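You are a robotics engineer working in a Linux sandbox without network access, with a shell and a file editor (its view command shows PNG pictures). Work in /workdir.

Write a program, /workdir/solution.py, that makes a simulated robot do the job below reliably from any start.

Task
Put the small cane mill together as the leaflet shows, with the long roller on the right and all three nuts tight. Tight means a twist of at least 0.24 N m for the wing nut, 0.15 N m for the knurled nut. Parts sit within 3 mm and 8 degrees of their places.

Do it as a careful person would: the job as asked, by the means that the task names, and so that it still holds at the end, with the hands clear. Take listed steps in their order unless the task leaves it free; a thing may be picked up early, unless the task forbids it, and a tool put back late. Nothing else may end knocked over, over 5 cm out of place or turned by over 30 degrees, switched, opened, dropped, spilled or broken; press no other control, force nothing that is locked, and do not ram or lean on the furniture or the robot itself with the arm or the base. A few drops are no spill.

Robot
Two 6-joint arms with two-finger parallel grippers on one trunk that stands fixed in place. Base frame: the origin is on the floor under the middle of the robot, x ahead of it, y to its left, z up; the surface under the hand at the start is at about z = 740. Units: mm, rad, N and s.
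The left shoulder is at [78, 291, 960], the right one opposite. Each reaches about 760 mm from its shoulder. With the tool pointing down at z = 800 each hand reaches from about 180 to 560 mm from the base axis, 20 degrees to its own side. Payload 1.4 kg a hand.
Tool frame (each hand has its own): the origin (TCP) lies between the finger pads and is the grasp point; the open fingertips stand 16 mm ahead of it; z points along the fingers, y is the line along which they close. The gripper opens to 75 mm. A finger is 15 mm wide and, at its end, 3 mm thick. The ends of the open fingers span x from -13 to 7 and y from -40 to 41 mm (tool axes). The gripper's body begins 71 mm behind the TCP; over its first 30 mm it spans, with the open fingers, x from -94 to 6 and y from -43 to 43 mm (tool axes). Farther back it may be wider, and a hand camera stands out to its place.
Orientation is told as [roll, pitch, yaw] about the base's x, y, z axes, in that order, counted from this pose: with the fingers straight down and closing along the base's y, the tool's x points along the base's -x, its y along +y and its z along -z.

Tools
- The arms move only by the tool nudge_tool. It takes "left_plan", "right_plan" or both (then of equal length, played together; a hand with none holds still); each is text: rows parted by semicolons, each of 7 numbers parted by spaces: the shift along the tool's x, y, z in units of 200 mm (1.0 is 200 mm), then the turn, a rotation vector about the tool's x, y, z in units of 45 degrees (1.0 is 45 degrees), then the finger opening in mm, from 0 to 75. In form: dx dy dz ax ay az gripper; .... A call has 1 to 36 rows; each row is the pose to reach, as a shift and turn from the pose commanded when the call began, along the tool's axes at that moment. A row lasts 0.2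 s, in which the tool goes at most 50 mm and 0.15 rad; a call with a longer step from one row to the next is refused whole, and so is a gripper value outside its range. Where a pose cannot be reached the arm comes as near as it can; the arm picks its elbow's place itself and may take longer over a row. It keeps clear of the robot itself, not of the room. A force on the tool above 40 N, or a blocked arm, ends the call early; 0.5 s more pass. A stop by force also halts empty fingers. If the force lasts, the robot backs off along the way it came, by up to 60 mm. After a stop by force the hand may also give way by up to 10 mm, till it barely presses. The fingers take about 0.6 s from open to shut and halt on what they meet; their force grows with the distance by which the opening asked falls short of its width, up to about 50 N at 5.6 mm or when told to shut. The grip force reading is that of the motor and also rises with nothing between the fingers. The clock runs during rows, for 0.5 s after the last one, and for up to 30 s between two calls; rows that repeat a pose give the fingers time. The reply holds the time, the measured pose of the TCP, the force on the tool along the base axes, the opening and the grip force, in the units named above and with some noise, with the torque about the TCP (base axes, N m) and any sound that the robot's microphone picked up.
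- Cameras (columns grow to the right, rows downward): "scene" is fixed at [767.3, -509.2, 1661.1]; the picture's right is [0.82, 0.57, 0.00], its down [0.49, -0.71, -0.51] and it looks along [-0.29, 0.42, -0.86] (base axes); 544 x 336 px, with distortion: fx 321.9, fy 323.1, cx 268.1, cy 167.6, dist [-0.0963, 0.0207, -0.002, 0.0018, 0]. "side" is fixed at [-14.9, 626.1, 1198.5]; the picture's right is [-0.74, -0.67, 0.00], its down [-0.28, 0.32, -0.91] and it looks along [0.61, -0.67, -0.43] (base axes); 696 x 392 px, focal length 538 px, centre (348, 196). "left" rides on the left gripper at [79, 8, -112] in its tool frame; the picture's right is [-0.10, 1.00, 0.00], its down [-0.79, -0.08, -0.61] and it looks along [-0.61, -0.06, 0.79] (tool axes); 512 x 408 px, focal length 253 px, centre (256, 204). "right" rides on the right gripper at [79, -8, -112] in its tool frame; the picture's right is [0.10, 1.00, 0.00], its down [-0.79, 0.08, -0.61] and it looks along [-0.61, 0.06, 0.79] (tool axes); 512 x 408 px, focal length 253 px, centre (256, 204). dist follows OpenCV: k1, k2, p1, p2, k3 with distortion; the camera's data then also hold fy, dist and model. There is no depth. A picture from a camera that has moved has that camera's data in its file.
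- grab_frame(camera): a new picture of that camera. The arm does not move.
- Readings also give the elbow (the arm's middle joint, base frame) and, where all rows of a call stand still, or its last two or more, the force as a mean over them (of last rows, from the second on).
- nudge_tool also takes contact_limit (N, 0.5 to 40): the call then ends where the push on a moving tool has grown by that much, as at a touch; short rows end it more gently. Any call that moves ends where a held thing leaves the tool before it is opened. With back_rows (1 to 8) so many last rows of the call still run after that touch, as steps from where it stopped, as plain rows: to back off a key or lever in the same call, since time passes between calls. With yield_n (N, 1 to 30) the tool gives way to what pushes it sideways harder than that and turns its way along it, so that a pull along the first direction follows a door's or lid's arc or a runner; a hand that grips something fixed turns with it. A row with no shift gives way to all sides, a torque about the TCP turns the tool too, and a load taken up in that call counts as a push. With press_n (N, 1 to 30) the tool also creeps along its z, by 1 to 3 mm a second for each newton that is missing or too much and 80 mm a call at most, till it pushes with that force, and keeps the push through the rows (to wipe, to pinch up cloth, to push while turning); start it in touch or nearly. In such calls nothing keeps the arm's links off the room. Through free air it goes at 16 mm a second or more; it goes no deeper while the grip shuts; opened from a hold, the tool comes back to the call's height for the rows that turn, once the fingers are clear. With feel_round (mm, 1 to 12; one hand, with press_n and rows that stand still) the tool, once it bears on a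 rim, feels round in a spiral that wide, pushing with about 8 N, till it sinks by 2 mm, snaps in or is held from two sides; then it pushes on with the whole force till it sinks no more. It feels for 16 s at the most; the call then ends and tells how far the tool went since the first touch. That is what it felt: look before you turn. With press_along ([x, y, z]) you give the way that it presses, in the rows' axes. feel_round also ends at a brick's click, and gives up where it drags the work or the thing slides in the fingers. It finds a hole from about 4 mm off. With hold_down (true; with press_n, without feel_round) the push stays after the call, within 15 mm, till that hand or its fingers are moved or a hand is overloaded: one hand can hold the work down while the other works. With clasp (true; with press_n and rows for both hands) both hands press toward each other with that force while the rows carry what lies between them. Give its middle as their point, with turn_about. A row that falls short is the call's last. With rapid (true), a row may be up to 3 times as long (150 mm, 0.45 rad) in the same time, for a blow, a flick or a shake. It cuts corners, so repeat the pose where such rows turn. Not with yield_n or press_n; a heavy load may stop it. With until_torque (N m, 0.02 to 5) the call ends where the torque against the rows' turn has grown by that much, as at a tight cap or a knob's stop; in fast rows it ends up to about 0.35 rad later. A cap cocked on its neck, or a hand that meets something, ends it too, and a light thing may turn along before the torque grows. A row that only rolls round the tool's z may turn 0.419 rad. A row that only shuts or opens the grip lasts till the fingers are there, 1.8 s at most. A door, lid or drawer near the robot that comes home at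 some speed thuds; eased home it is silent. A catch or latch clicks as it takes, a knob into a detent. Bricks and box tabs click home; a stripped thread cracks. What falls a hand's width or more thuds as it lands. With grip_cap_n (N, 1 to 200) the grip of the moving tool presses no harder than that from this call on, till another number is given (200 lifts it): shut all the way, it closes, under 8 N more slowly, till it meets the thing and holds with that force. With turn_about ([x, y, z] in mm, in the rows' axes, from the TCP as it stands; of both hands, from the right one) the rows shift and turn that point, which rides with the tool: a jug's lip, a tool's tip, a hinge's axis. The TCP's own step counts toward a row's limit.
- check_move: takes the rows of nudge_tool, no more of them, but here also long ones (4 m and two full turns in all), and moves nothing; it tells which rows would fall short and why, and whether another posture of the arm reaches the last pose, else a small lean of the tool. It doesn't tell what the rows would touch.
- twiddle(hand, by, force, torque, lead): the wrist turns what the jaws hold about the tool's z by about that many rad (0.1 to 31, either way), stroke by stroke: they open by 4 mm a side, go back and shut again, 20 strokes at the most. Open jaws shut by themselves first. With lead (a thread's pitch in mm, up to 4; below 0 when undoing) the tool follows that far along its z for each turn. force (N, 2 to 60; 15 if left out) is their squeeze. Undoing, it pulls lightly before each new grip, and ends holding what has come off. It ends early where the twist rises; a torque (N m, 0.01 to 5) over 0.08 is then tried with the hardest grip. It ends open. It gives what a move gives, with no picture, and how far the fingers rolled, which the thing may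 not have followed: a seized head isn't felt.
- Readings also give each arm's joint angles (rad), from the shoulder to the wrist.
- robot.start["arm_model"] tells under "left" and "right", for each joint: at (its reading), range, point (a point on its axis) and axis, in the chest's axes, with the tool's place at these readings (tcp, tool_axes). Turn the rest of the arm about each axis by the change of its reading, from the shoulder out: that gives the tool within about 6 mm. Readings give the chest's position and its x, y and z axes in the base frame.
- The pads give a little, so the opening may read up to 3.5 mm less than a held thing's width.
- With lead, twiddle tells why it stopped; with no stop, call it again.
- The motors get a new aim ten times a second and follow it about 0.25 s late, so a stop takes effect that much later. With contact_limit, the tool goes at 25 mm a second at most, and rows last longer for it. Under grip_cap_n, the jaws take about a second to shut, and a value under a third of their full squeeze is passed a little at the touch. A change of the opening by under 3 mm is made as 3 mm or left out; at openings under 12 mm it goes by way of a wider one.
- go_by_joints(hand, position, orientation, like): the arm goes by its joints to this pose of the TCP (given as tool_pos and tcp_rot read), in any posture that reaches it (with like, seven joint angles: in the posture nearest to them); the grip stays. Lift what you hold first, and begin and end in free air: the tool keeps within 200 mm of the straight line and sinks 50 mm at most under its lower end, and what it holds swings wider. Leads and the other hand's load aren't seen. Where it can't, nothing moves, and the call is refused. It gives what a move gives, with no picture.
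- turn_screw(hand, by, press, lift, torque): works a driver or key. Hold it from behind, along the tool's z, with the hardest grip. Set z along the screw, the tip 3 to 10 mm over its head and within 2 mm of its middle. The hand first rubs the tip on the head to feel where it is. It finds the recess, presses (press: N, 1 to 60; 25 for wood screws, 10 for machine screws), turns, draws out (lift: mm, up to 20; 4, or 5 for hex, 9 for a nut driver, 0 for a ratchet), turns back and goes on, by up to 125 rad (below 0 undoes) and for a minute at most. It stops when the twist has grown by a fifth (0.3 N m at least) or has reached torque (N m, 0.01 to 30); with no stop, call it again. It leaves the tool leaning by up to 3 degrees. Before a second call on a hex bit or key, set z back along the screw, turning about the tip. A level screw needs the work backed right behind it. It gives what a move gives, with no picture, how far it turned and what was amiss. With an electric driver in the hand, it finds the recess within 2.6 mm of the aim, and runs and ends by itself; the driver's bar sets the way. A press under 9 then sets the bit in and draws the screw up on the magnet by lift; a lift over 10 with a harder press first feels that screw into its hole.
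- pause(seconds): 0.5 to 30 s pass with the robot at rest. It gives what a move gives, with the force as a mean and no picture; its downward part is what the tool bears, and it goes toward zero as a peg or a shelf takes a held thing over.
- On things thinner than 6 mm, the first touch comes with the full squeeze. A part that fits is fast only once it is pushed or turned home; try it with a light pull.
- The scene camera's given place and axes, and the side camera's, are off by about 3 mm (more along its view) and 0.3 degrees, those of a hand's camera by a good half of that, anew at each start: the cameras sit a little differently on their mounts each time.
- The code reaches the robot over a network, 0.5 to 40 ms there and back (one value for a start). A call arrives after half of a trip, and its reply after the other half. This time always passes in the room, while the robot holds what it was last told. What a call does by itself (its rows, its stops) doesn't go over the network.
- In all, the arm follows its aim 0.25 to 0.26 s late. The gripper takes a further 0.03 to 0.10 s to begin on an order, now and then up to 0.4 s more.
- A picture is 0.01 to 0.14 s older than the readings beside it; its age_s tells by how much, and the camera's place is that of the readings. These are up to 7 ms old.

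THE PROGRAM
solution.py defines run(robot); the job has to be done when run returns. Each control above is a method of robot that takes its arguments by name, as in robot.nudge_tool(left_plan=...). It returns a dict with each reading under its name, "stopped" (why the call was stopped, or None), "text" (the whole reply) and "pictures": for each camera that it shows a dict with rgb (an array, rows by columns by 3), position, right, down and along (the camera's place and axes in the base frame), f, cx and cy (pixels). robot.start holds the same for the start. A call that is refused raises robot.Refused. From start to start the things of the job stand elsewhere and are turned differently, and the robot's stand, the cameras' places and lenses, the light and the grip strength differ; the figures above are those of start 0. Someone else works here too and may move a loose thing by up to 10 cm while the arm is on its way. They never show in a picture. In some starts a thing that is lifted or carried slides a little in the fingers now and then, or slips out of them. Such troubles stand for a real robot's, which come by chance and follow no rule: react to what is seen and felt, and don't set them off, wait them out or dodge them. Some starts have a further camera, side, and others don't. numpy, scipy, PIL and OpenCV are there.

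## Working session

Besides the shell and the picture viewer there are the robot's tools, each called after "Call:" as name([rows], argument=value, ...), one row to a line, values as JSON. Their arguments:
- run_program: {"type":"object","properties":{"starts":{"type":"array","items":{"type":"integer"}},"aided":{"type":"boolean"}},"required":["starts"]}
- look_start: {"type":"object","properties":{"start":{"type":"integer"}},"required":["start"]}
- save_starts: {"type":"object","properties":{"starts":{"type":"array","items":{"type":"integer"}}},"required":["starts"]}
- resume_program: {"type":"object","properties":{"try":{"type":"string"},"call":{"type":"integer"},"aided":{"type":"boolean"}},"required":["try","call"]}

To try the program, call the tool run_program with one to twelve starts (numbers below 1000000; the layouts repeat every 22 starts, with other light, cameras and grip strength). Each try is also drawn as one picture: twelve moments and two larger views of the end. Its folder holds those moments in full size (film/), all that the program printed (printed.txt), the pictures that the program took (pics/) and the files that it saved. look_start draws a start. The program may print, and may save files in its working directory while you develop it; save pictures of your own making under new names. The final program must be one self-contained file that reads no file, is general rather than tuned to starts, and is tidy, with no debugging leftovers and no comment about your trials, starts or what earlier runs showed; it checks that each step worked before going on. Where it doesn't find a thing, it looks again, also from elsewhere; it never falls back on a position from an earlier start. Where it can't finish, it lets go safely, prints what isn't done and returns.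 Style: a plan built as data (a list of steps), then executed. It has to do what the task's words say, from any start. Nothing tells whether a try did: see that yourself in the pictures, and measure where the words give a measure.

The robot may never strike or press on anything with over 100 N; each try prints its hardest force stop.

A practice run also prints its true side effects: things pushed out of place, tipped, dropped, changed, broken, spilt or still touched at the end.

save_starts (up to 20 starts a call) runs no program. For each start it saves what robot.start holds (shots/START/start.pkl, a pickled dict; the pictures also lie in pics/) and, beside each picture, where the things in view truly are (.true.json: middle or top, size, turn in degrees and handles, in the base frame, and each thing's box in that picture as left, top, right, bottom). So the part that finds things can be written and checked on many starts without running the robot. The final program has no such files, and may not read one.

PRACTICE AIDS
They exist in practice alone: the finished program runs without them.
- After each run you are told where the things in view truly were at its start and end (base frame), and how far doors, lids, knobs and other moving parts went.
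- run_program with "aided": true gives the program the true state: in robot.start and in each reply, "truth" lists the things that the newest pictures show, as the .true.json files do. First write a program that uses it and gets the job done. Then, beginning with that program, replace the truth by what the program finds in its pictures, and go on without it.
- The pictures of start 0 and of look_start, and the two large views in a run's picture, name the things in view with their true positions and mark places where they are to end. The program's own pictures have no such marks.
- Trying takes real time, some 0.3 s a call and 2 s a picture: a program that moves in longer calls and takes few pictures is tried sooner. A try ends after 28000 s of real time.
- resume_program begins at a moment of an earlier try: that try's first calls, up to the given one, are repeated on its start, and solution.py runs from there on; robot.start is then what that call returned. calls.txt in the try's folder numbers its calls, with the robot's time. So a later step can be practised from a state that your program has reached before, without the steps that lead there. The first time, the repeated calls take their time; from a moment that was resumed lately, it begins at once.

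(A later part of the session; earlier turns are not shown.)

```bash
cd /workdir && cat src/90_nuts.py src/95_plan.py harness.py full.py build.py
```

```text
# -------------------------------------------------------------------------------------- nuts

PITCH = 1.25
FREE, SNUG = 0.3, 0.42


class Spanner:
    """Turns a nut with the fingers, stroke by stroke."""

    def __init__(self, world, seat):
        self.world, self.seat, self.nut, self.gape = world, seat, world.fitted[seat], NUT_GAPE[seat.kind]
        arms = [arm for arm in world.arms if arm is not world.steadying]
        self.arm, self.first, self.last, self.tilt = plan_sweep(world, seat, arms)
        self.start = self.first

    def hold(self, heading, rise=0):
        return shifted(nut_hold(self.world, self.seat, heading, self.tilt), rise * UP)

    def look(self):
        self.world.belief.loosen(self.nut.slot, [0.1, 0.1, 0.6, 0.003, 0.003, 0])
        confirm(self.world, self.arm, self.nut, False)

    def come(self):
        """Brings the open fingers over the nut."""
        park(self.world, self.arm.partner)
        travel(self.world, self.arm, self.hold(self.first, 42), self.gape)
        self.look()
        self.arm.glide(self.hold(self.first, 18))

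    def square_start(self):
        """The best heading at which the fingers meet a wing nut's hub or else its tips squarely."""
        self.look()
        hub, tips = (self.first - (self.first - yaw_of(self.nut.pose) - turn) % np.pi for turn in (-6 * DEG, 96 * DEG))
        return hub if hub - self.last > min(55 * DEG, tips - self.last + 15 * DEG) else tips

    def back(self, snug=False):
        """Opens the fingers and turns them back round the nut; they would glance off a snug nut's wings if askew."""
        arm, heading = self.arm, heading_of(self.arm.pose)
        arm.release(self.gape)
        self.start = self.square_start() if snug and self.nut.kind == 'wing nut' else self.first
        headings = np.linspace(heading, self.start, int(abs(self.start - heading) / 0.13) + 2)
        arm.follow([arm.posture(self.hold(each, 8)) for each in headings])

    def take(self, look):
        """Shuts the fingers on the nut, at the beginning of a stroke."""
        for tolerance in (3, 3, 3.5, 4, 4, 4.5, 5):
            self.arm.ease(self.hold(self.start))
            if look:
                self.look()
            if np.linalg.norm(self.arm.position - self.hold(self.start)[:3, 3]) < tolerance:
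                self.arm.send([self.arm.aim] * 2, 0)
                if self.arm.opening > 10:
                    return
                self.arm.set_grip(self.gape)
                look = True
        raise Trouble(f'the fingers miss the {self.nut.kind}')

    def turn(self, start, angles, **options):
        """Turns the nut from one angle to another, counted from this pose of the tool; tells whether it was stopped."""
        before, centre = heading_of(self.arm.pose), apply(self.world.mill.pose, self.seat.place)
        steps = np.linspace(*angles, int(abs(angles[1] - angles[0]) / 0.13) + 2)
        stop = self.arm.drag([swung(start, centre, angle) for angle in steps], 2.5, **options)
        turned = wrap(heading_of(self.arm.pose) - before)
        self.nut.local = self.nut.local @ flat_pose(z=PITCH * turned / (2 * np.pi), yaw=turned)
        return bool(stop)

    def runs_free(self):
        """One quick stroke; tells whether the nut still turned easily."""
        start = self.arm.pose
        return not self.turn(start, (0, self.last - heading_of(start)), until_torque=0.3) and self.arm.moment[2] < SNUG

    def draw_up(self, torque):
        """Turns on in small steps until the torque is reached or the stroke is over; returns the last torque felt.

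        If the fingers begin to slide off, the nut counts as snug and no more.
        """
        start, width, felt = self.arm.pose, self.arm.opening, SNUG
        angles = np.arange(0, self.last - heading_of(start), -7 * DEG)
        for step in itertools.takewhile(lambda _: felt < torque, zip(angles, angles[1:])):
            if self.turn(start, step) or self.arm.opening < max(10, width - 1.5):
                return SNUG
            felt = self.arm.moment[2]
        return felt

    def leave(self):
        self.arm.relax()
        self.arm.set_grip(self.gape)
        self.look()
        self.arm.lift(36)


def tighten(world, seat, torque):
    """Runs a nut down its thread and draws it up until the wrist reads this torque, and does so again in a new grip."""
    spanner, snug, proofs = Spanner(world, seat), False, 0
    spanner.come()
    for stroke in range(int(70 / (spanner.first - spanner.last))):
        spanner.take(stroke % 5 == 0)
        if not snug and spanner.runs_free():
            proofs = 0
        else:
            felt = spanner.draw_up(torque)
            snug, proofs = felt > FREE or not snug, proofs + (felt >= torque)
            if proofs == 2:
                break
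        spanner.back(snug)
    else:
        raise Trouble(f'the {seat.kind} does not get tight')
    spanner.leave()
    if world.on_mill(spanner.nut)[2, 3] > seat.tight + SEATED:
        raise Trouble(f'the {seat.kind} is stuck above its seat')


def hold_crank(world, seat, nut_seat):
    """One hand takes the crank by its knob and holds it level, out of the way of the hand that turns the nut."""
    crank, sweep = world.fitted[seat], plan_sweep(world, nut_seat, world.arms)
    place = Place(world, crank, [upright(crank.pose)], KNOB_GRIPS)
    place.options = {hold: options for hold, options in place.options.items() if hold.arm is not sweep.arm}
    for room, share in itertools.product(place.rooms.values(), (0.2, 0.5, 0.8)):
        heading = sweep.first + share * (sweep.last - sweep.first)
        room.reserve(sweep.arm, NUT_GAPE[nut_seat.kind], nut_hold(world, nut_seat, heading, sweep.tilt))
    carry = plan_hold(place)
    world.belief.loosen(crank.slot, [0.5, 0.5, 0.5, 0.02, 0.03, 0.1])
    grasp(world, crank, carry)
    world.steadying = carry.arm
    world.admit(crank, world.mill, flat_pose(*seat.place[:2], seat.place[2] + 1, yaw_of(world.on_mill(crank))),
                [1, 1, 1, 0.03, 0.03, 0.03])
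    carry.arm.glide(tool_on(crank, carry), 3)


def free_crank(world):
    arm, world.steadying = world.steadying, None
    if arm:
        arm.relax()
        arm.set_grip(KNOB_GRIPS[0].width + GAPE)
        arm.lift(48)
        park(world, arm)


def turn_crank(world, seat, nut_seat, yaw):
    """Turns the crank to this yaw by its nut, clockwise only, so that the nut stays tight."""
    crank, spanner = world.fitted[seat], Spanner(world, nut_seat)
    spanner.come()
    for _ in range(4):
        world.belief.loosen(crank.slot, [0.5, 0.5, 0.5, 0.02, 0.02, 0.1])
        confirm(world, spanner.arm, crank)
        angle = wrap(yaw - yaw_of(world.on_mill(crank)))
        if angle > -4 * DEG:
            break
        spanner.take(True)
        before = heading_of(spanner.arm.pose)
        spanner.turn(spanner.arm.pose, (0, max(angle, spanner.last - before)))
        crank.local = crank.local @ flat_pose(yaw=wrap(heading_of(spanner.arm.pose) - before))
        spanner.back()
    spanner.leave()


# -------------------------------------------------------------------------------------- plan

def take_stock(world):
    for arm in world.arms:
        arm.jump(arm.posture(parking(arm)))
    survey(world, VIEWS + VIEWS[:1], lambda: not world.lost)
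    if not world.things:
        raise Trouble('the mill is nowhere to be seen')


def clear_hands(world):
    for arm in world.arms:
        park(world, arm)


def withdraw(world, arm):
    """Takes an empty hand away, or puts back what it holds."""
    if arm.held and arm.opening < arm.width / 2:
        world.lose(arm.held)
        arm.held = None
        arm.bear(0)
    if arm.held:
        arm.relax()
        if arm.held.position[2] < TABLE + 180:
            arm.lift(45)
        set_down(world, arm, arm.origin)
    elif arm is not world.steadying and not parked(arm):
        arm.release(max(arm.grip, arm.opening + GAPE * (arm.grip == 0)))
    park(world, arm)


def recover(world):
    """After a trouble, frees both hands, the wider open one first; tells whether that worked."""
    arms = sorted(world.arms, key=lambda arm: -arm.grip)
    return any(all([attempt(world, withdraw, arm) for arm in arms]) for _ in range(3))


STRAINER = Seat('strainer', (-60, 0, 39.6), 48.2, Insertion.lower)
LEFT_BUSH = Seat('bush', (0, 24, 40.6), 51.3, Insertion.press)
RIGHT_BUSH = Seat('bush', (0, -24, 40.6), 51.3, Insertion.press)
SHORT_ROLLER = Seat('short roller', (0, 24, 47), 61, Insertion.land, -30 * DEG)
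LONG_ROLLER = Seat('long roller', (0, -24, 47), 61, Insertion.land, 45 * DEG)
PLATE = Seat('plate', (0, 0, 118.2), 174, Insertion.lower, QUARTER)
LEFT_WING_NUT = Seat('wing nut', (0, 85.1, 136), 142.7, Insertion.lower, tight=128.7)
RIGHT_WING_NUT = Seat('wing nut', (0, -85.1, 136), 142.7, Insertion.lower, tight=128.7)
LEFT_GEAR = Seat('gear', (0, 24, 129.8), 149, Insertion.lower, SHORT_ROLLER.yaw, SHORT_ROLLER)
RIGHT_GEAR = Seat('gear', (0, -24, 129.8), 174, Insertion.lower, LONG_ROLLER.yaw, LONG_ROLLER)
CRANK = Seat('crank', (0, -24, 148.4), 174, Insertion.lower, LONG_ROLLER.yaw, LONG_ROLLER)
KNURLED_NUT = Seat('knurled nut', (0, -24, 168.6), 174, Insertion.lower, tight=162.8)

# The torques are wrist readings, which include about 0.17 N m of the joints' own friction.
Step = namedtuple('Step', 'name action details', defaults=[()])
PLAN = [
    Step('find the mill and its parts', take_stock),
    Step('put the strainer into the spout', fit_part, [STRAINER]),
    Step('press in the left bush', fit_part, [LEFT_BUSH]),
    Step('see that the left bush is home', push_home, [LEFT_BUSH]),
    Step('press in the right bush', fit_part, [RIGHT_BUSH]),
    Step('see that the right bush is home', push_home, [RIGHT_BUSH]),
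    Step('stand the short roller on the left', fit_part, [SHORT_ROLLER]),
    Step('see that the short roller is upright', straighten, [SHORT_ROLLER]),
    Step('stand the long roller on the right', fit_part, [LONG_ROLLER]),
    Step('see that the long roller is upright', straighten, [LONG_ROLLER]),
    Step('lay the bridge plate on', fit_part, [PLATE]),
    Step('put the left wing nut on', fit_part, [LEFT_WING_NUT]),
    Step('tighten the left wing nut', tighten, [LEFT_WING_NUT, 0.7]),
    Step('put the right wing nut on', fit_part, [RIGHT_WING_NUT]),
    Step('tighten the right wing nut', tighten, [RIGHT_WING_NUT, 0.7]),
    Step('put the left gear on', fit_part, [LEFT_GEAR]),
    Step('put the right gear on', fit_part, [RIGHT_GEAR]),
    Step('put the crank on', fit_part, [CRANK]),
    Step('put the knurled nut on', fit_part, [KNURLED_NUT]),
    Step('hold the crank', hold_crank, [CRANK, KNURLED_NUT]),
    Step('tighten the knurled nut', tighten, [KNURLED_NUT, 0.58]),
    Step('let go of the crank', free_crank),
    Step('turn the crank as the leaflet shows it', turn_crank, [CRANK, KNURLED_NUT, 15 * DEG]),
    Step('take the hands away', clear_hands),
]
ATTEMPTS = 5


def attempt(world, action, *details):
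    """Tells whether the action went through."""
    try:
        action(world, *details)
        return True
    except (Trouble, world.robot.Refused) as trouble:
        print(f'  {trouble}')
        return False


def carry_out(world, step):
    world.tried = []
    for _ in range(ATTEMPTS):
        if attempt(world, step.action, *step.details):
            return True
        if not recover(world):
            break
    return False


def give_up(world):
    attempt(world, free_crank)
    recover(world)


def run(robot):
    world = World(robot, [step.details[0].kind for step in PLAN if step.action is fit_part])
    for number, step in enumerate(PLAN):
        print(step.name)
        if not carry_out(world, step):
            give_up(world)
            print('Not done: ' + '; '.join(step.name for step in PLAN[number:]))
            return
    print('The mill is put together.')
from dev import *
import io,json,re,traceback,functools
LOG=None; R=None
def log(*a):
    global LOG
    if LOG is None: LOG=open('log.txt','a',buffering=1)
    print('#%d %.0fs'%(R.n,R.clock),*a,file=LOG)
class Spy:
    def __init__(s,r,n=0): s.r,s.n,s.start,s.Refused,s.truth,s.last,s.clock=r,n,r.start,r.Refused,r.start.get('truth'),None,0; s.wait=0; s.cpu=time.process_time(); s.worst=0
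    def __getattr__(s,k):
        f=getattr(s.r,k)
        def g(**kw):
            s.n+=1; t=time.time(); c=time.process_time()-s.cpu
            if c>15: log('cpu gap %.0f'%c)
            try: r=f(**kw)
            except s.Refused as e: log('REFUSED',k,e); raise
            finally: s.wait+=time.time()-t; s.cpu=time.process_time()
            s.truth=r.get('truth') or s.truth
            if 'clock' in r: s.clock=r['clock']; s.last=r
            if r.get('stopped'): log('STOPPED',r['stopped'])
            for key in r:
                if key not in KEYS and key!='taken' and 'joints allow' not in key and 'mean force' not in key and 'stops so far' not in key and 'every row' not in key and 'stopped in row' not in key: log('key',key,str(r[key])[:200])
            return r
        return g
KEYS={'clock','stopped','text','pictures','truth','chest position','chest axes'}|{a+'_'+b for a in('left','right') for b in('tool_pos','tcp_rot','force','moment','opening','finger_force','joint angles','elbow')}
class P(pickle.Pickler):
    def persistent_id(s,o):
        if isinstance(o,Spy): return 'robot'
        if isinstance(o,Shape): return next(k for k,v in SHAPES.items() if v is o)
def save(state,robot,tag=''):
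    with open(f'state{robot.n}.pkl','wb') as f: P(f).dump(state)
    open('states.txt','a').write(f'{robot.n} {tag}\n')
def load(run,n,robot=None,start=None):
    class U(pickle.Unpickler):
        def persistent_load(s,k): return robot if k=='robot' else SHAPES[k]
    return U(open(f'/workdir/runs/{int(run):03d}_start{start_no() if start is None else start}/state{n}.pkl','rb')).load()
def dump(w,p,arm,focus,shares):
    with open('looks.pkl','ab') as f: pickle.dump(dict(png=cv2.imencode('.jpg',p.rgb[:,:,::-1],[1,95,cv2.IMWRITE_JPEG_SAMPLING_FACTOR,cv2.IMWRITE_JPEG_SAMPLING_FACTOR_444])[1],lens=dict(f=p.focal,cx=p.middle[0]+.5,cy=p.middle[1]+.5),n=w.robot.n,side=arm.side,cam=p.camera.pose,shares=shares,truth=w.robot.truth if w.robot.start.get('truth') else None,focus=[(t.kind,t.pose) for t in focus],things=[(t.kind,t.pose) for t in w.things if t.kind[0]!='x'],hands=[(t.kind,t.pose) for a in w.arms for t in a.parts if not(t.kind=='camera' and a is arm)]),f)
def tru(w,t):
    c=[x for x in (w.robot.truth or []) if NAMES.get(x['name'])==t.kind]
    if not c: return ''
    x=min(c,key=lambda x:np.linalg.norm(true_pose(x)[1][:3,3]-t.position)); T=true_pose(x)[1]
    return '| err %s tilt %s yaw %s'%((t.position-T[:3,3]).round(1),x['tilt'],x['yaw'])
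def rel(w,t):
    T=w.on_mill(t); return '%s lean %.1f yaw %.0f'%(T[:3,3].round(1),lean_of(T)/DEG,yaw_of(T)/DEG)
S=dict(pic=None,fits=[],inlook=False)
def wrap_(owner,name):
    def deco(g):
        f=getattr(owner,name); h=lambda *a,**k: g(f,*a,**k); h.__name__=name; setattr(owner,name,h); return h
    return deco
@wrap_(World,'shoot')
def _(f,w,arm,but=None):
    S['fits']=[]; p=S['pic']=f(w,arm,but)
    if not S['inlook']: dump(w,p,arm,[],[]); log('shoot',arm.side,' '.join('%s %.2f'%(k[:4],v) for k,v in S['fits']))
    return p
@wrap_(World,'learn')
def _(f,w,p,t,fit):
    if fit: S['fits'].append((t.kind,fit.share))
    return f(w,p,t,fit)
@wrap_(World,'share_shown')
def _(f,w,p,t,fit):
    S['fit']=fit; return f(w,p,t,fit)
@wrap_(World,'look')
def _(f,w,arm,t,settled=True):
    S['inlook']=True
    try: r=f(w,arm,t,settled)
    finally: S['inlook']=False
    fit=S['fit']; dump(w,S['pic'],arm,[t],[fit and fit.share]); S['pic']=None
    log('look',arm.side[0],t.kind,'' if settled else 'uns','OK' if r else 'NO',fit and '%.2f/%d'%(fit.share,fit.count),'mill %.2f'%dict(S['fits']).get('mill',0),rel(w,t),tru(w,t))
    return r
@wrap_(World,'search')
def _(f,w,pics):
    before=list(w.lost); f(w,pics)
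    for t in before:
        if t not in w.lost: log('found',t.kind,t.position.round(0),'%.0f'%(yaw_of(t.pose)/DEG),true_err(t))
    log('still lost',[t.kind for t in w.lost])
def true_err(t):
    c=[np.linalg.norm(T[:2,3]-t.position[:2]) for k,T in truth_of(start_no()) if k==t.kind]
    return 'off %.0f'%min(c)+(' WRONG' if min(c)>15 else '')
def start_no(): return int(re.search(r'start(\d+)',os.getcwd()).group(1))
@wrap_(Arm,'ease')
def _(f,a,goal):
    f(a,goal); d=difference(pose(goal[:3,3]),pose(a.position,a.pose[:3,:3]@goal[:3,:3].T))
    log('ease',a.side[0],'miss',d[:3].round(1),(d[3:]/DEG).round(1),'trail',(a.trail*1e3).round(0),'w %.1f'%a.weight,'q3 %.2f'%a.q[2])
for name in ('dip','press','lift','set_grip','glide'):
    @wrap_(Arm,name)
    def _(f,a,*x,name=name,**k):
        z=a.position; f(a,*x,**k); log(name,a.side[0],'' if name=='glide' else '%.1f'%x[0],'moved',(a.position-z).round(1),'F',a.force,'open',a.opening)
@wrap_(Arm,'drag')
def _(f,a,*x,**k):
    z=a.position; h=heading_of(a.pose); r=f(a,*x,**k); log('drag',a.side[0],'moved',(a.position-z).round(1),'turn %.0f'%(wrap(heading_of(a.pose)-h)/DEG),'F',a.force,'M',a.moment,'open',a.opening); return r
@wrap_(Insertion,'miss')
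def _(f,i):
    r=f(i); log('miss %.2f'%r); return r
@wrap_(mill,'take')
def _(f,w,t,c):
    T=upright(t.pose)@c.tool; log('TAKE',t.kind,c.arm.side,'cost %.1f'%c.cost,'at',t.position.round(0),'head %.0f tilt %.0f'%(heading_of(T)/DEG,np.arccos(-T[2,2])/DEG),'goal',c.goal[:3,3].round(0)); return f(w,t,c)
@wrap_(mill,'travel')
def _(f,w,a,goal,*x):
    t=time.process_time(); n=R.clock; f(w,a,goal,*x); log('travel',a.side[0],goal[:3,3].round(0),'miss',(a.position-goal[:3,3]).round(0),'cpu %.1f sim %.0f'%(time.process_time()-t,R.clock-n))
@wrap_(mill,'attempt')
def _(f,w,action,*d):
    def g(w,*d):
        try: action(w,*d)
        except Trouble as e: log('TROUBLE',e,'@',' < '.join(x.name for x in traceback.extract_tb(e.__traceback__)[::-1] if 'mill.py' in x.filename)); raise
    return f(w,g,*d)
def go(robot,run=None,call=0,first=None,last=99,before=None):
    global R
    R=robot=Spy(robot,call); t0=time.time()
    if run is None: w,k=World(robot,[s.details[0].kind for s in PLAN if s.action is fit_part]),0
    else: w,k=load(run,call,robot); w.robot=robot
    if before: before(w)
    for k in range(k if first is None else first,min(last+1,len(PLAN))):
        step=PLAN[k]; log('=====',k,step.name); c,n=robot.clock,robot.n
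        try: ok=mill.carry_out(w,step)
        except Exception: log(traceback.format_exc()); print(traceback.format_exc()[-900:]); return w
        print(k,'ok' if ok else 'FAILED','#%d %.0fs'%(robot.n,robot.clock),end='; ' if ok else '\n')
        if not ok: give_up(w); break
        save((w,k+1),robot,step.name)
    print('\nreal %.0f s, waited %.0f, cpu %.0f'%(time.time()-t0,robot.wait,time.process_time()))
    return w
import sys; sys.path.insert(0,'/workdir')
from harness import *
def run(robot): go(robot)
import glob
open('/workdir/mill.py','w').write(''.join(open(f).read() for f in sorted(glob.glob('/workdir/src/*.py'))).rstrip()+'\n')
```

```bash
cd /workdir && cat probe5.py fall.py srch.py srch1.py dev.py sub.py plan1.py; for s in 1 2 4 6; do cat runs/055_start$s/states.txt; done
```

```text
from harness import *
import harness
def run(robot):
    w=go(robot,last=0); robot=w.robot; rg=np.random.default_rng(start_no())
    for st in PLAN:
        if st.action is not fit_part: continue
        seat=st.details[0]._replace(shaft=None); w.tried=[]
        try:
            arm,goal=fetch(w,seat.kind,goals_for(w,seat),max(40,seat.rim+10-seat.place[2])); t=arm.held
            I=Insertion(w,arm,seat,goal); low=I.tool(seat.rim+10)
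            up,on=route(w,arm,arm.true_pose(raised(arm,arm.posture(low),low[2,3]+16)),None,())
            qs=up+on; far=[i for i,q in enumerate(qs) if abs(w.mill.shape.depth(apply(inverse(w.mill.pose),arm.true_pose(q)[:3,3]*[1,1,0]+[0,0,760])[None]))[0]>25+t.shape.girth/2]
            k=int(rg.integers(min(3,len(far)-1),max(min(3,len(far)-1)+1,min(10,len(far))))) if far else 1
            qs=qs[:k+4]; P=(arm.true_pose(qs[min(k+1,len(qs)-1)])@t.local)[:3,3]
            arm.send(arm.leads([arm.q,*qs]),[0]*k+[arm.width+5]*(len(qs)-k))
            w.lose(t); arm.held=None; arm.bear(0); arm.relax(); w.lost.remove(t)
            overlook(w,arm,np.r_[P[:2],TABLE]); robot.pause(seconds=2); w.shoot(arm)
            c=[x for x in robot.truth if NAMES.get(x['name'])==t.kind]; x=c and min(c,key=lambda x:np.linalg.norm(np.array(x['centre'][:2])-P[:2]))
            print(t.kind,'h%.0f'%(P[2]-TABLE),x and ('d%.0f'%np.linalg.norm(np.array(x['centre'][:2])-P[:2]),'t%d'%x['tilt'],[int(z-TABLE) for z in x['foot_top_z']],robot.n))
            if x:
                o=Thing(w.belief,t.kind) if 0 else t; w.admit(o,None,flat_pose(*x['centre'][:2],TABLE,x['yaw']*DEG)@flat_pose(-t.shape.centre[0]),[0]*6); o.kind='x'+o.kind
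        except (Trouble,robot.Refused,TypeError) as e:
            print(seat.kind,'T',e); recover(w)
    survey(w,VIEWS[:1],lambda:True)
    for a in w.arms: park(w,a)
    for t in w.things: t.kind=t.kind.lstrip('x')
    save((w,1),robot,'dropped')
from dev import *
def looks_of(run,start):
    L={}
    with open(f'/workdir/runs/{int(run):03d}_start{start}/looks.pkl','rb') as f:
        while True:
            try: e=pickle.load(f); L[e['n']]=e
            except EOFError: return L
if __name__=='__main__':
    ims=[];labs=[]
    for s,ns in {1:[42,64,109,132],2:[46,70,121,144],4:[48,74,123,147,323],6:[44,68,88]}.items():
        L=looks_of(55,s)
        for n in ns:
            e=L[n]; p=pic_of(e)
            c=[t for t in e['truth'] if t['name'] in NAMES and (t['tilt']>20 or n in(88,132) and t['foot_top_z'][0]>760)]
            us=[p.project(np.array(t['centre']))[0] for t in c]; i=np.argmin([np.linalg.norm(u-[256,260]) for u in us]); u=us[i]
            b=30 if 'roller' not in c[i]['name'] and 'crank' not in c[i]['name'] else 75
            u=np.clip(u,b,p.size-b).astype(int); im=(255*(p.rgb[u[1]-b:u[1]+b,u[0]-b:u[0]+b,::-1]/255.)**.6).astype(np.uint8)
            ims.append(cv2.resize(im,(300,300),interpolation=cv2.INTER_CUBIC)[::-1,::-1].copy()); labs.append(f"{s}#{n} {c[i]['name']} {c[i]['tilt']}")
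    mont(ims,'v/a.png',4,labels=labs)
from fall import *
def world_of(run,start,ns,kinds,near=None,drop=()):
    L=looks_of(run,start); w=World(Fake(pickle.load(open(f'shots/{start%40}/start.pkl','rb'))),[])
    es=[L[n] for n in ns]; M=dict(es[-1]['things'])['mill']
    for k,T in es[-1]['things']:
        if k not in drop: w.admit(getattr(w,k) if k in('mill','rest','block') else Thing(w.belief,k),None,T,[0]*6)
    ps=[]
    for e in es:
        p=pic_of(e); p.hands=[(SHAPES[a],b) for a,b in e['hands']]; ps.append(p.carry(M@inverse(dict(e['things'])['mill'])))
    return w,ps,es
def finds(w,ps,kind,falls=True):
    ch=w.charts(ps); out=[]
    for lie in lies(kind,falls):
        for v,g in w.votes(kind,lie,ps,ch):
            old=STANCES[kind]; STANCES[kind]=old._replace(share=0.1); S=[]; oa=np.average
            def av(*a): r=oa(*a); S.append(r); return r
            np.average=av; f=w.judge(kind,v,g,ps); np.average=oa; STANCES[kind]=old
            if f: out.append((f.merit,S[-1][0],S[-1][1],v,lean_of(lie)/DEG,lie[2,3],f.pose))
    return sorted(out,key=lambda x:-x[0])
def show(out,kind,n=5):
    for m,s,t,v,l,h,T in out[:n]: print('   merit %.2f share %.2f tell %.2f vote %.2f lie %3.0f h%2.0f lean %3.0f at %s dir %.0f'%(m,s,t,v,l,h,lean_of(T)/DEG,apply(T,SHAPES[kind].heart).round(0),np.arctan2(T[1,2],T[0,2])/DEG if .3<lean_of(T)<2.8 else yaw_of(T)/DEG))
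if __name__=='__main__':
    L=looks_of(53,14); ns=[n for n in L if 5<n<23]; print(ns)
    w,ps,es=world_of(53,14,ns,[]); show(finds(w,ps,'plate'),'plate'); print([t for t in es[-1]['truth'] if 'plate' in t['name']], [T[:3,3] for k,T in truth_of(14) if k=='plate'])
from srch import *
C=[(1,42,'strainer',90),(1,64,'bush',180),(1,86,'bush',180),(1,109,'short roller',90),(2,46,'strainer',180),(2,70,'bush',68),(2,96,'bush',180),(2,121,'short roller',96),(2,144,'long roller',109),(4,48,'strainer',180),(4,74,'bush',68),(4,100,'bush',180),(4,123,'short roller',95),(4,323,'crank',89),(6,44,'strainer',90),(6,68,'bush',68)]
for s,n,k,t in C:
    if sys.argv[1:] and k not in sys.argv[1:]: continue
    w,ps,es=world_of(55,s,[n],[]); t0=time.time(); o=finds(w,ps,k)
    print(s,n,k,t,[(x['centre'],x['tilt']) for x in es[0]['truth'] if NAMES.get(x['name'])==k and x['tilt']>20],'%.1fs'%(time.time()-t0)); show(o,k,3)
import os; os.environ['OPENBLAS_NUM_THREADS']='1'
import sys,pickle,time,copy; sys.path.insert(0,'/workdir')
import mill
from mill import *
from show import mont
np.set_printoptions(precision=2,suppress=True,linewidth=220)
NAMES={'brass bush':'bush','short roller':'short roller','long roller':'long roller','mill gear':'gear','bridge plate':'plate','mill crank':'crank','drain strainer':'strainer','wing nut':'wing nut','knurled nut':'knurled nut','bridge rest':'rest','drilled block':'block'}
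def true_pose(t):
    k=NAMES.get(t['name']); T=flat_pose(*t['centre'][:2],t['foot_top_z'][0],t['yaw']*DEG)
    return k,(T@pose([-52,0,0]) if k=='crank' else T)
def overlay(w,pic,scale=2,things=None,box=None):
    im=cv2.resize((255*(pic.rgb[:,:,::-1]/255.)**.6).astype(np.uint8),None,fx=scale,fy=scale,interpolation=cv2.INTER_CUBIC)
    for t in things or w.things+pic.camera.parent.fingers:
        f=w.fitter(pic,t.shape,t); f.MOST=900; P=f.visible(t.pose)[0]
        for p in (pic.project(apply(t.pose,P))[0]+.5)*scale-.5: cv2.circle(im,(int(p[0]*16),int(p[1]*16)),int(min(16,5*scale)),(255,0,255),-1,cv2.LINE_AA,4)
    im=np.ascontiguousarray(im[::-1,::-1])
    return im if box is None else im[int(box[1]*scale):int(box[3]*scale),int(box[0]*scale):int(box[2]*scale)]
class Fake:
    def __init__(s,start): s.start=start
def replay(w,e):
    a=getattr(w,e['side']); a.q,a.aim,a.opening=e['q'],e['aim'],e['opening']
    for f,s in zip(a.fingers,(-.5,.5)): f.local=pose((0,s*a.opening,0))
    a.catch_up(); return a,Picture(e['pic'],a.camera)
def truth_of(k):
    import json,glob
    return [true_pose(t) for t in json.load(open(f'/workdir/shots/{k%22}/pics/000_scene.true.json'))['things'] if t['name'] in NAMES]
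def looks(run):
    import glob
    d=glob.glob(f'/workdir/runs/{int(run):03d}_*')[0]; L={}
    with open(d+'/looks.pkl','rb') as f:
        while True:
            try: e=pickle.load(f); L[e['n']]=e
            except EOFError: return L
class Cam: pass
def pic_of(e):
    c=Cam(); c.pose=e['cam']; return Picture(dict(rgb=cv2.imdecode(e['png'],1)[:,:,::-1],**e['lens']),c)
def screens(e,T): return [(SHAPES[a],b) for a,b in e['things']+e['hands'] if abs(b-T).max()>1e-6]
def draw(p,items,scr,s=4,centre=None,b=40,col=(255,0,255)):
    im=cv2.resize((255*(p.rgb[:,:,::-1]/255.)**.6).astype(np.uint8),None,fx=s,fy=s,interpolation=cv2.INTER_CUBIC)
    for k,T in items:
        f=Fitter(p,SHAPES[k],[x for x in scr if abs(x[1]-T).max()>1e-6]); f.MOST=700 if k=='mill' else 260
        for x in (p.project(apply(T,f.visible(T)[0]))[0]+.5)*s-.5: cv2.circle(im,(int(x[0]*16),int(x[1]*16)),16,col,-1,cv2.LINE_AA,4)
    if centre is not None:
        u=np.clip(p.project(centre)[0],b,p.size-b); im=im[int((u[1]-b)*s):int((u[1]+b)*s),int((u[0]-b)*s):int((u[0]+b)*s)]
    return np.ascontiguousarray(im[::-1,::-1])
def sub(f,a,b,n=1):
    import glob
    f=glob.glob(f'/workdir/src/{f}*')[0] if f[0].isdigit() else f
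    s=open(f).read(); assert a in s,(f,a); open(f,'w').write(s.replace(a,b,n))
def span(f,a,b,new):
    import glob
    f=glob.glob(f'/workdir/src/{f}*')[0] if f[0].isdigit() else f
    s=open(f).read(); i=s.index(a); j=s.index(b,i+1) if b else len(s); open(f,'w').write(s[:i]+new+s[j:])
from dev import *
M=pickle.load(open('mills.pkl','rb'))
def ht(T): return round(heading_of(T)/DEG),round(np.arccos(-T[2,2])/DEG)
FULL=os.environ.get('FULL')
def mk(k):
    w=World(Fake(pickle.load(open(f'shots/{k}/start.pkl','rb'))),[])
    w.admit(w.mill,None,M[k%22],[0]*6)
    for n,T in truth_of(k): w.admit(getattr(w,n) if n in('rest','block') else Thing(w.belief,n),None,T,standing())
    return w,w.mill
if __name__=='__main__':
  for k in [int(a) for a in sys.argv[1:]] or range(22):
    w,m=mk(k); out=[]; t0=time.time()
    for st in PLAN:
        if st.action is tighten:
            seat=st.details[0]
            try: s=plan_sweep(w,seat,[a for a in w.arms if a is not w.steadying]); out.append('%s %d..%d/%d'%(s.arm.side[0],s.first/DEG,s.last/DEG,s.tilt/DEG))
            except Trouble: out.append('XX')
            w.fitted[seat].local[2,3]=seat.tight
        if st.action is hold_crank:
            def g(w,t,c): 
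                T=tool_on(t,c); c.arm.q=c.arm.aim=c.arm.posture(T); out.append('hold %s %.0f %s'%(c.arm.side[0],c.cost,ht(T))); c.arm.glide=lambda *a:0
            mill.grasp=g
            try: hold_crank(w,*st.details)
            except Trouble: out.append('holdXX')
        if st.action is not fit_part: continue
        seat=st.details[0]; kind=seat.kind; goals=goals_for(w,seat)
        def pl(t): return Place(w,t,[upright(t.pose)],GRIPS[kind]),Place(w,t,[m.pose@g for g in goals],GRIPS[kind],2,seat.rim+28-seat.place[2])
        c,t=min(((plan_carry(*pl(t)),t) for t in w.loose(kind)),key=lambda x:x[0].cost); s=''
        if c.cost>8 and 'roller' not in kind:
            t1=time.time(); leg=plan_relay(w,t,pl(t)[1],c.cost-4); s='(%.0f>%s %.0fs)'%(c.cost,leg and '%s%.0f'%(leg.arm.side[0],leg.cost),time.time()-t1)
            if leg: t.put(None,upright(leg.goal),[0]*6); c=plan_carry(*pl(t))
        if FULL or s or c.cost>3.5: out.append(kind[:2]+s+(':X' if not c.arm else ':%s%.0f %d,%d/%d'%(c.arm.side[0],c.cost,ht(t.pose@c.tool)[0],*ht(c.goal@c.tool))))
        t.put(m,goals[0],[0]*6); w.fitted[seat]=t
    print(k,'%.0fs'%(time.time()-t0),'|'.join(out),flush=True)
22 find the mill and its parts
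339 dropped
22 find the mill and its parts
351 dropped
22 find the mill and its parts
345 dropped
22 find the mill and its parts
367 dropped
```

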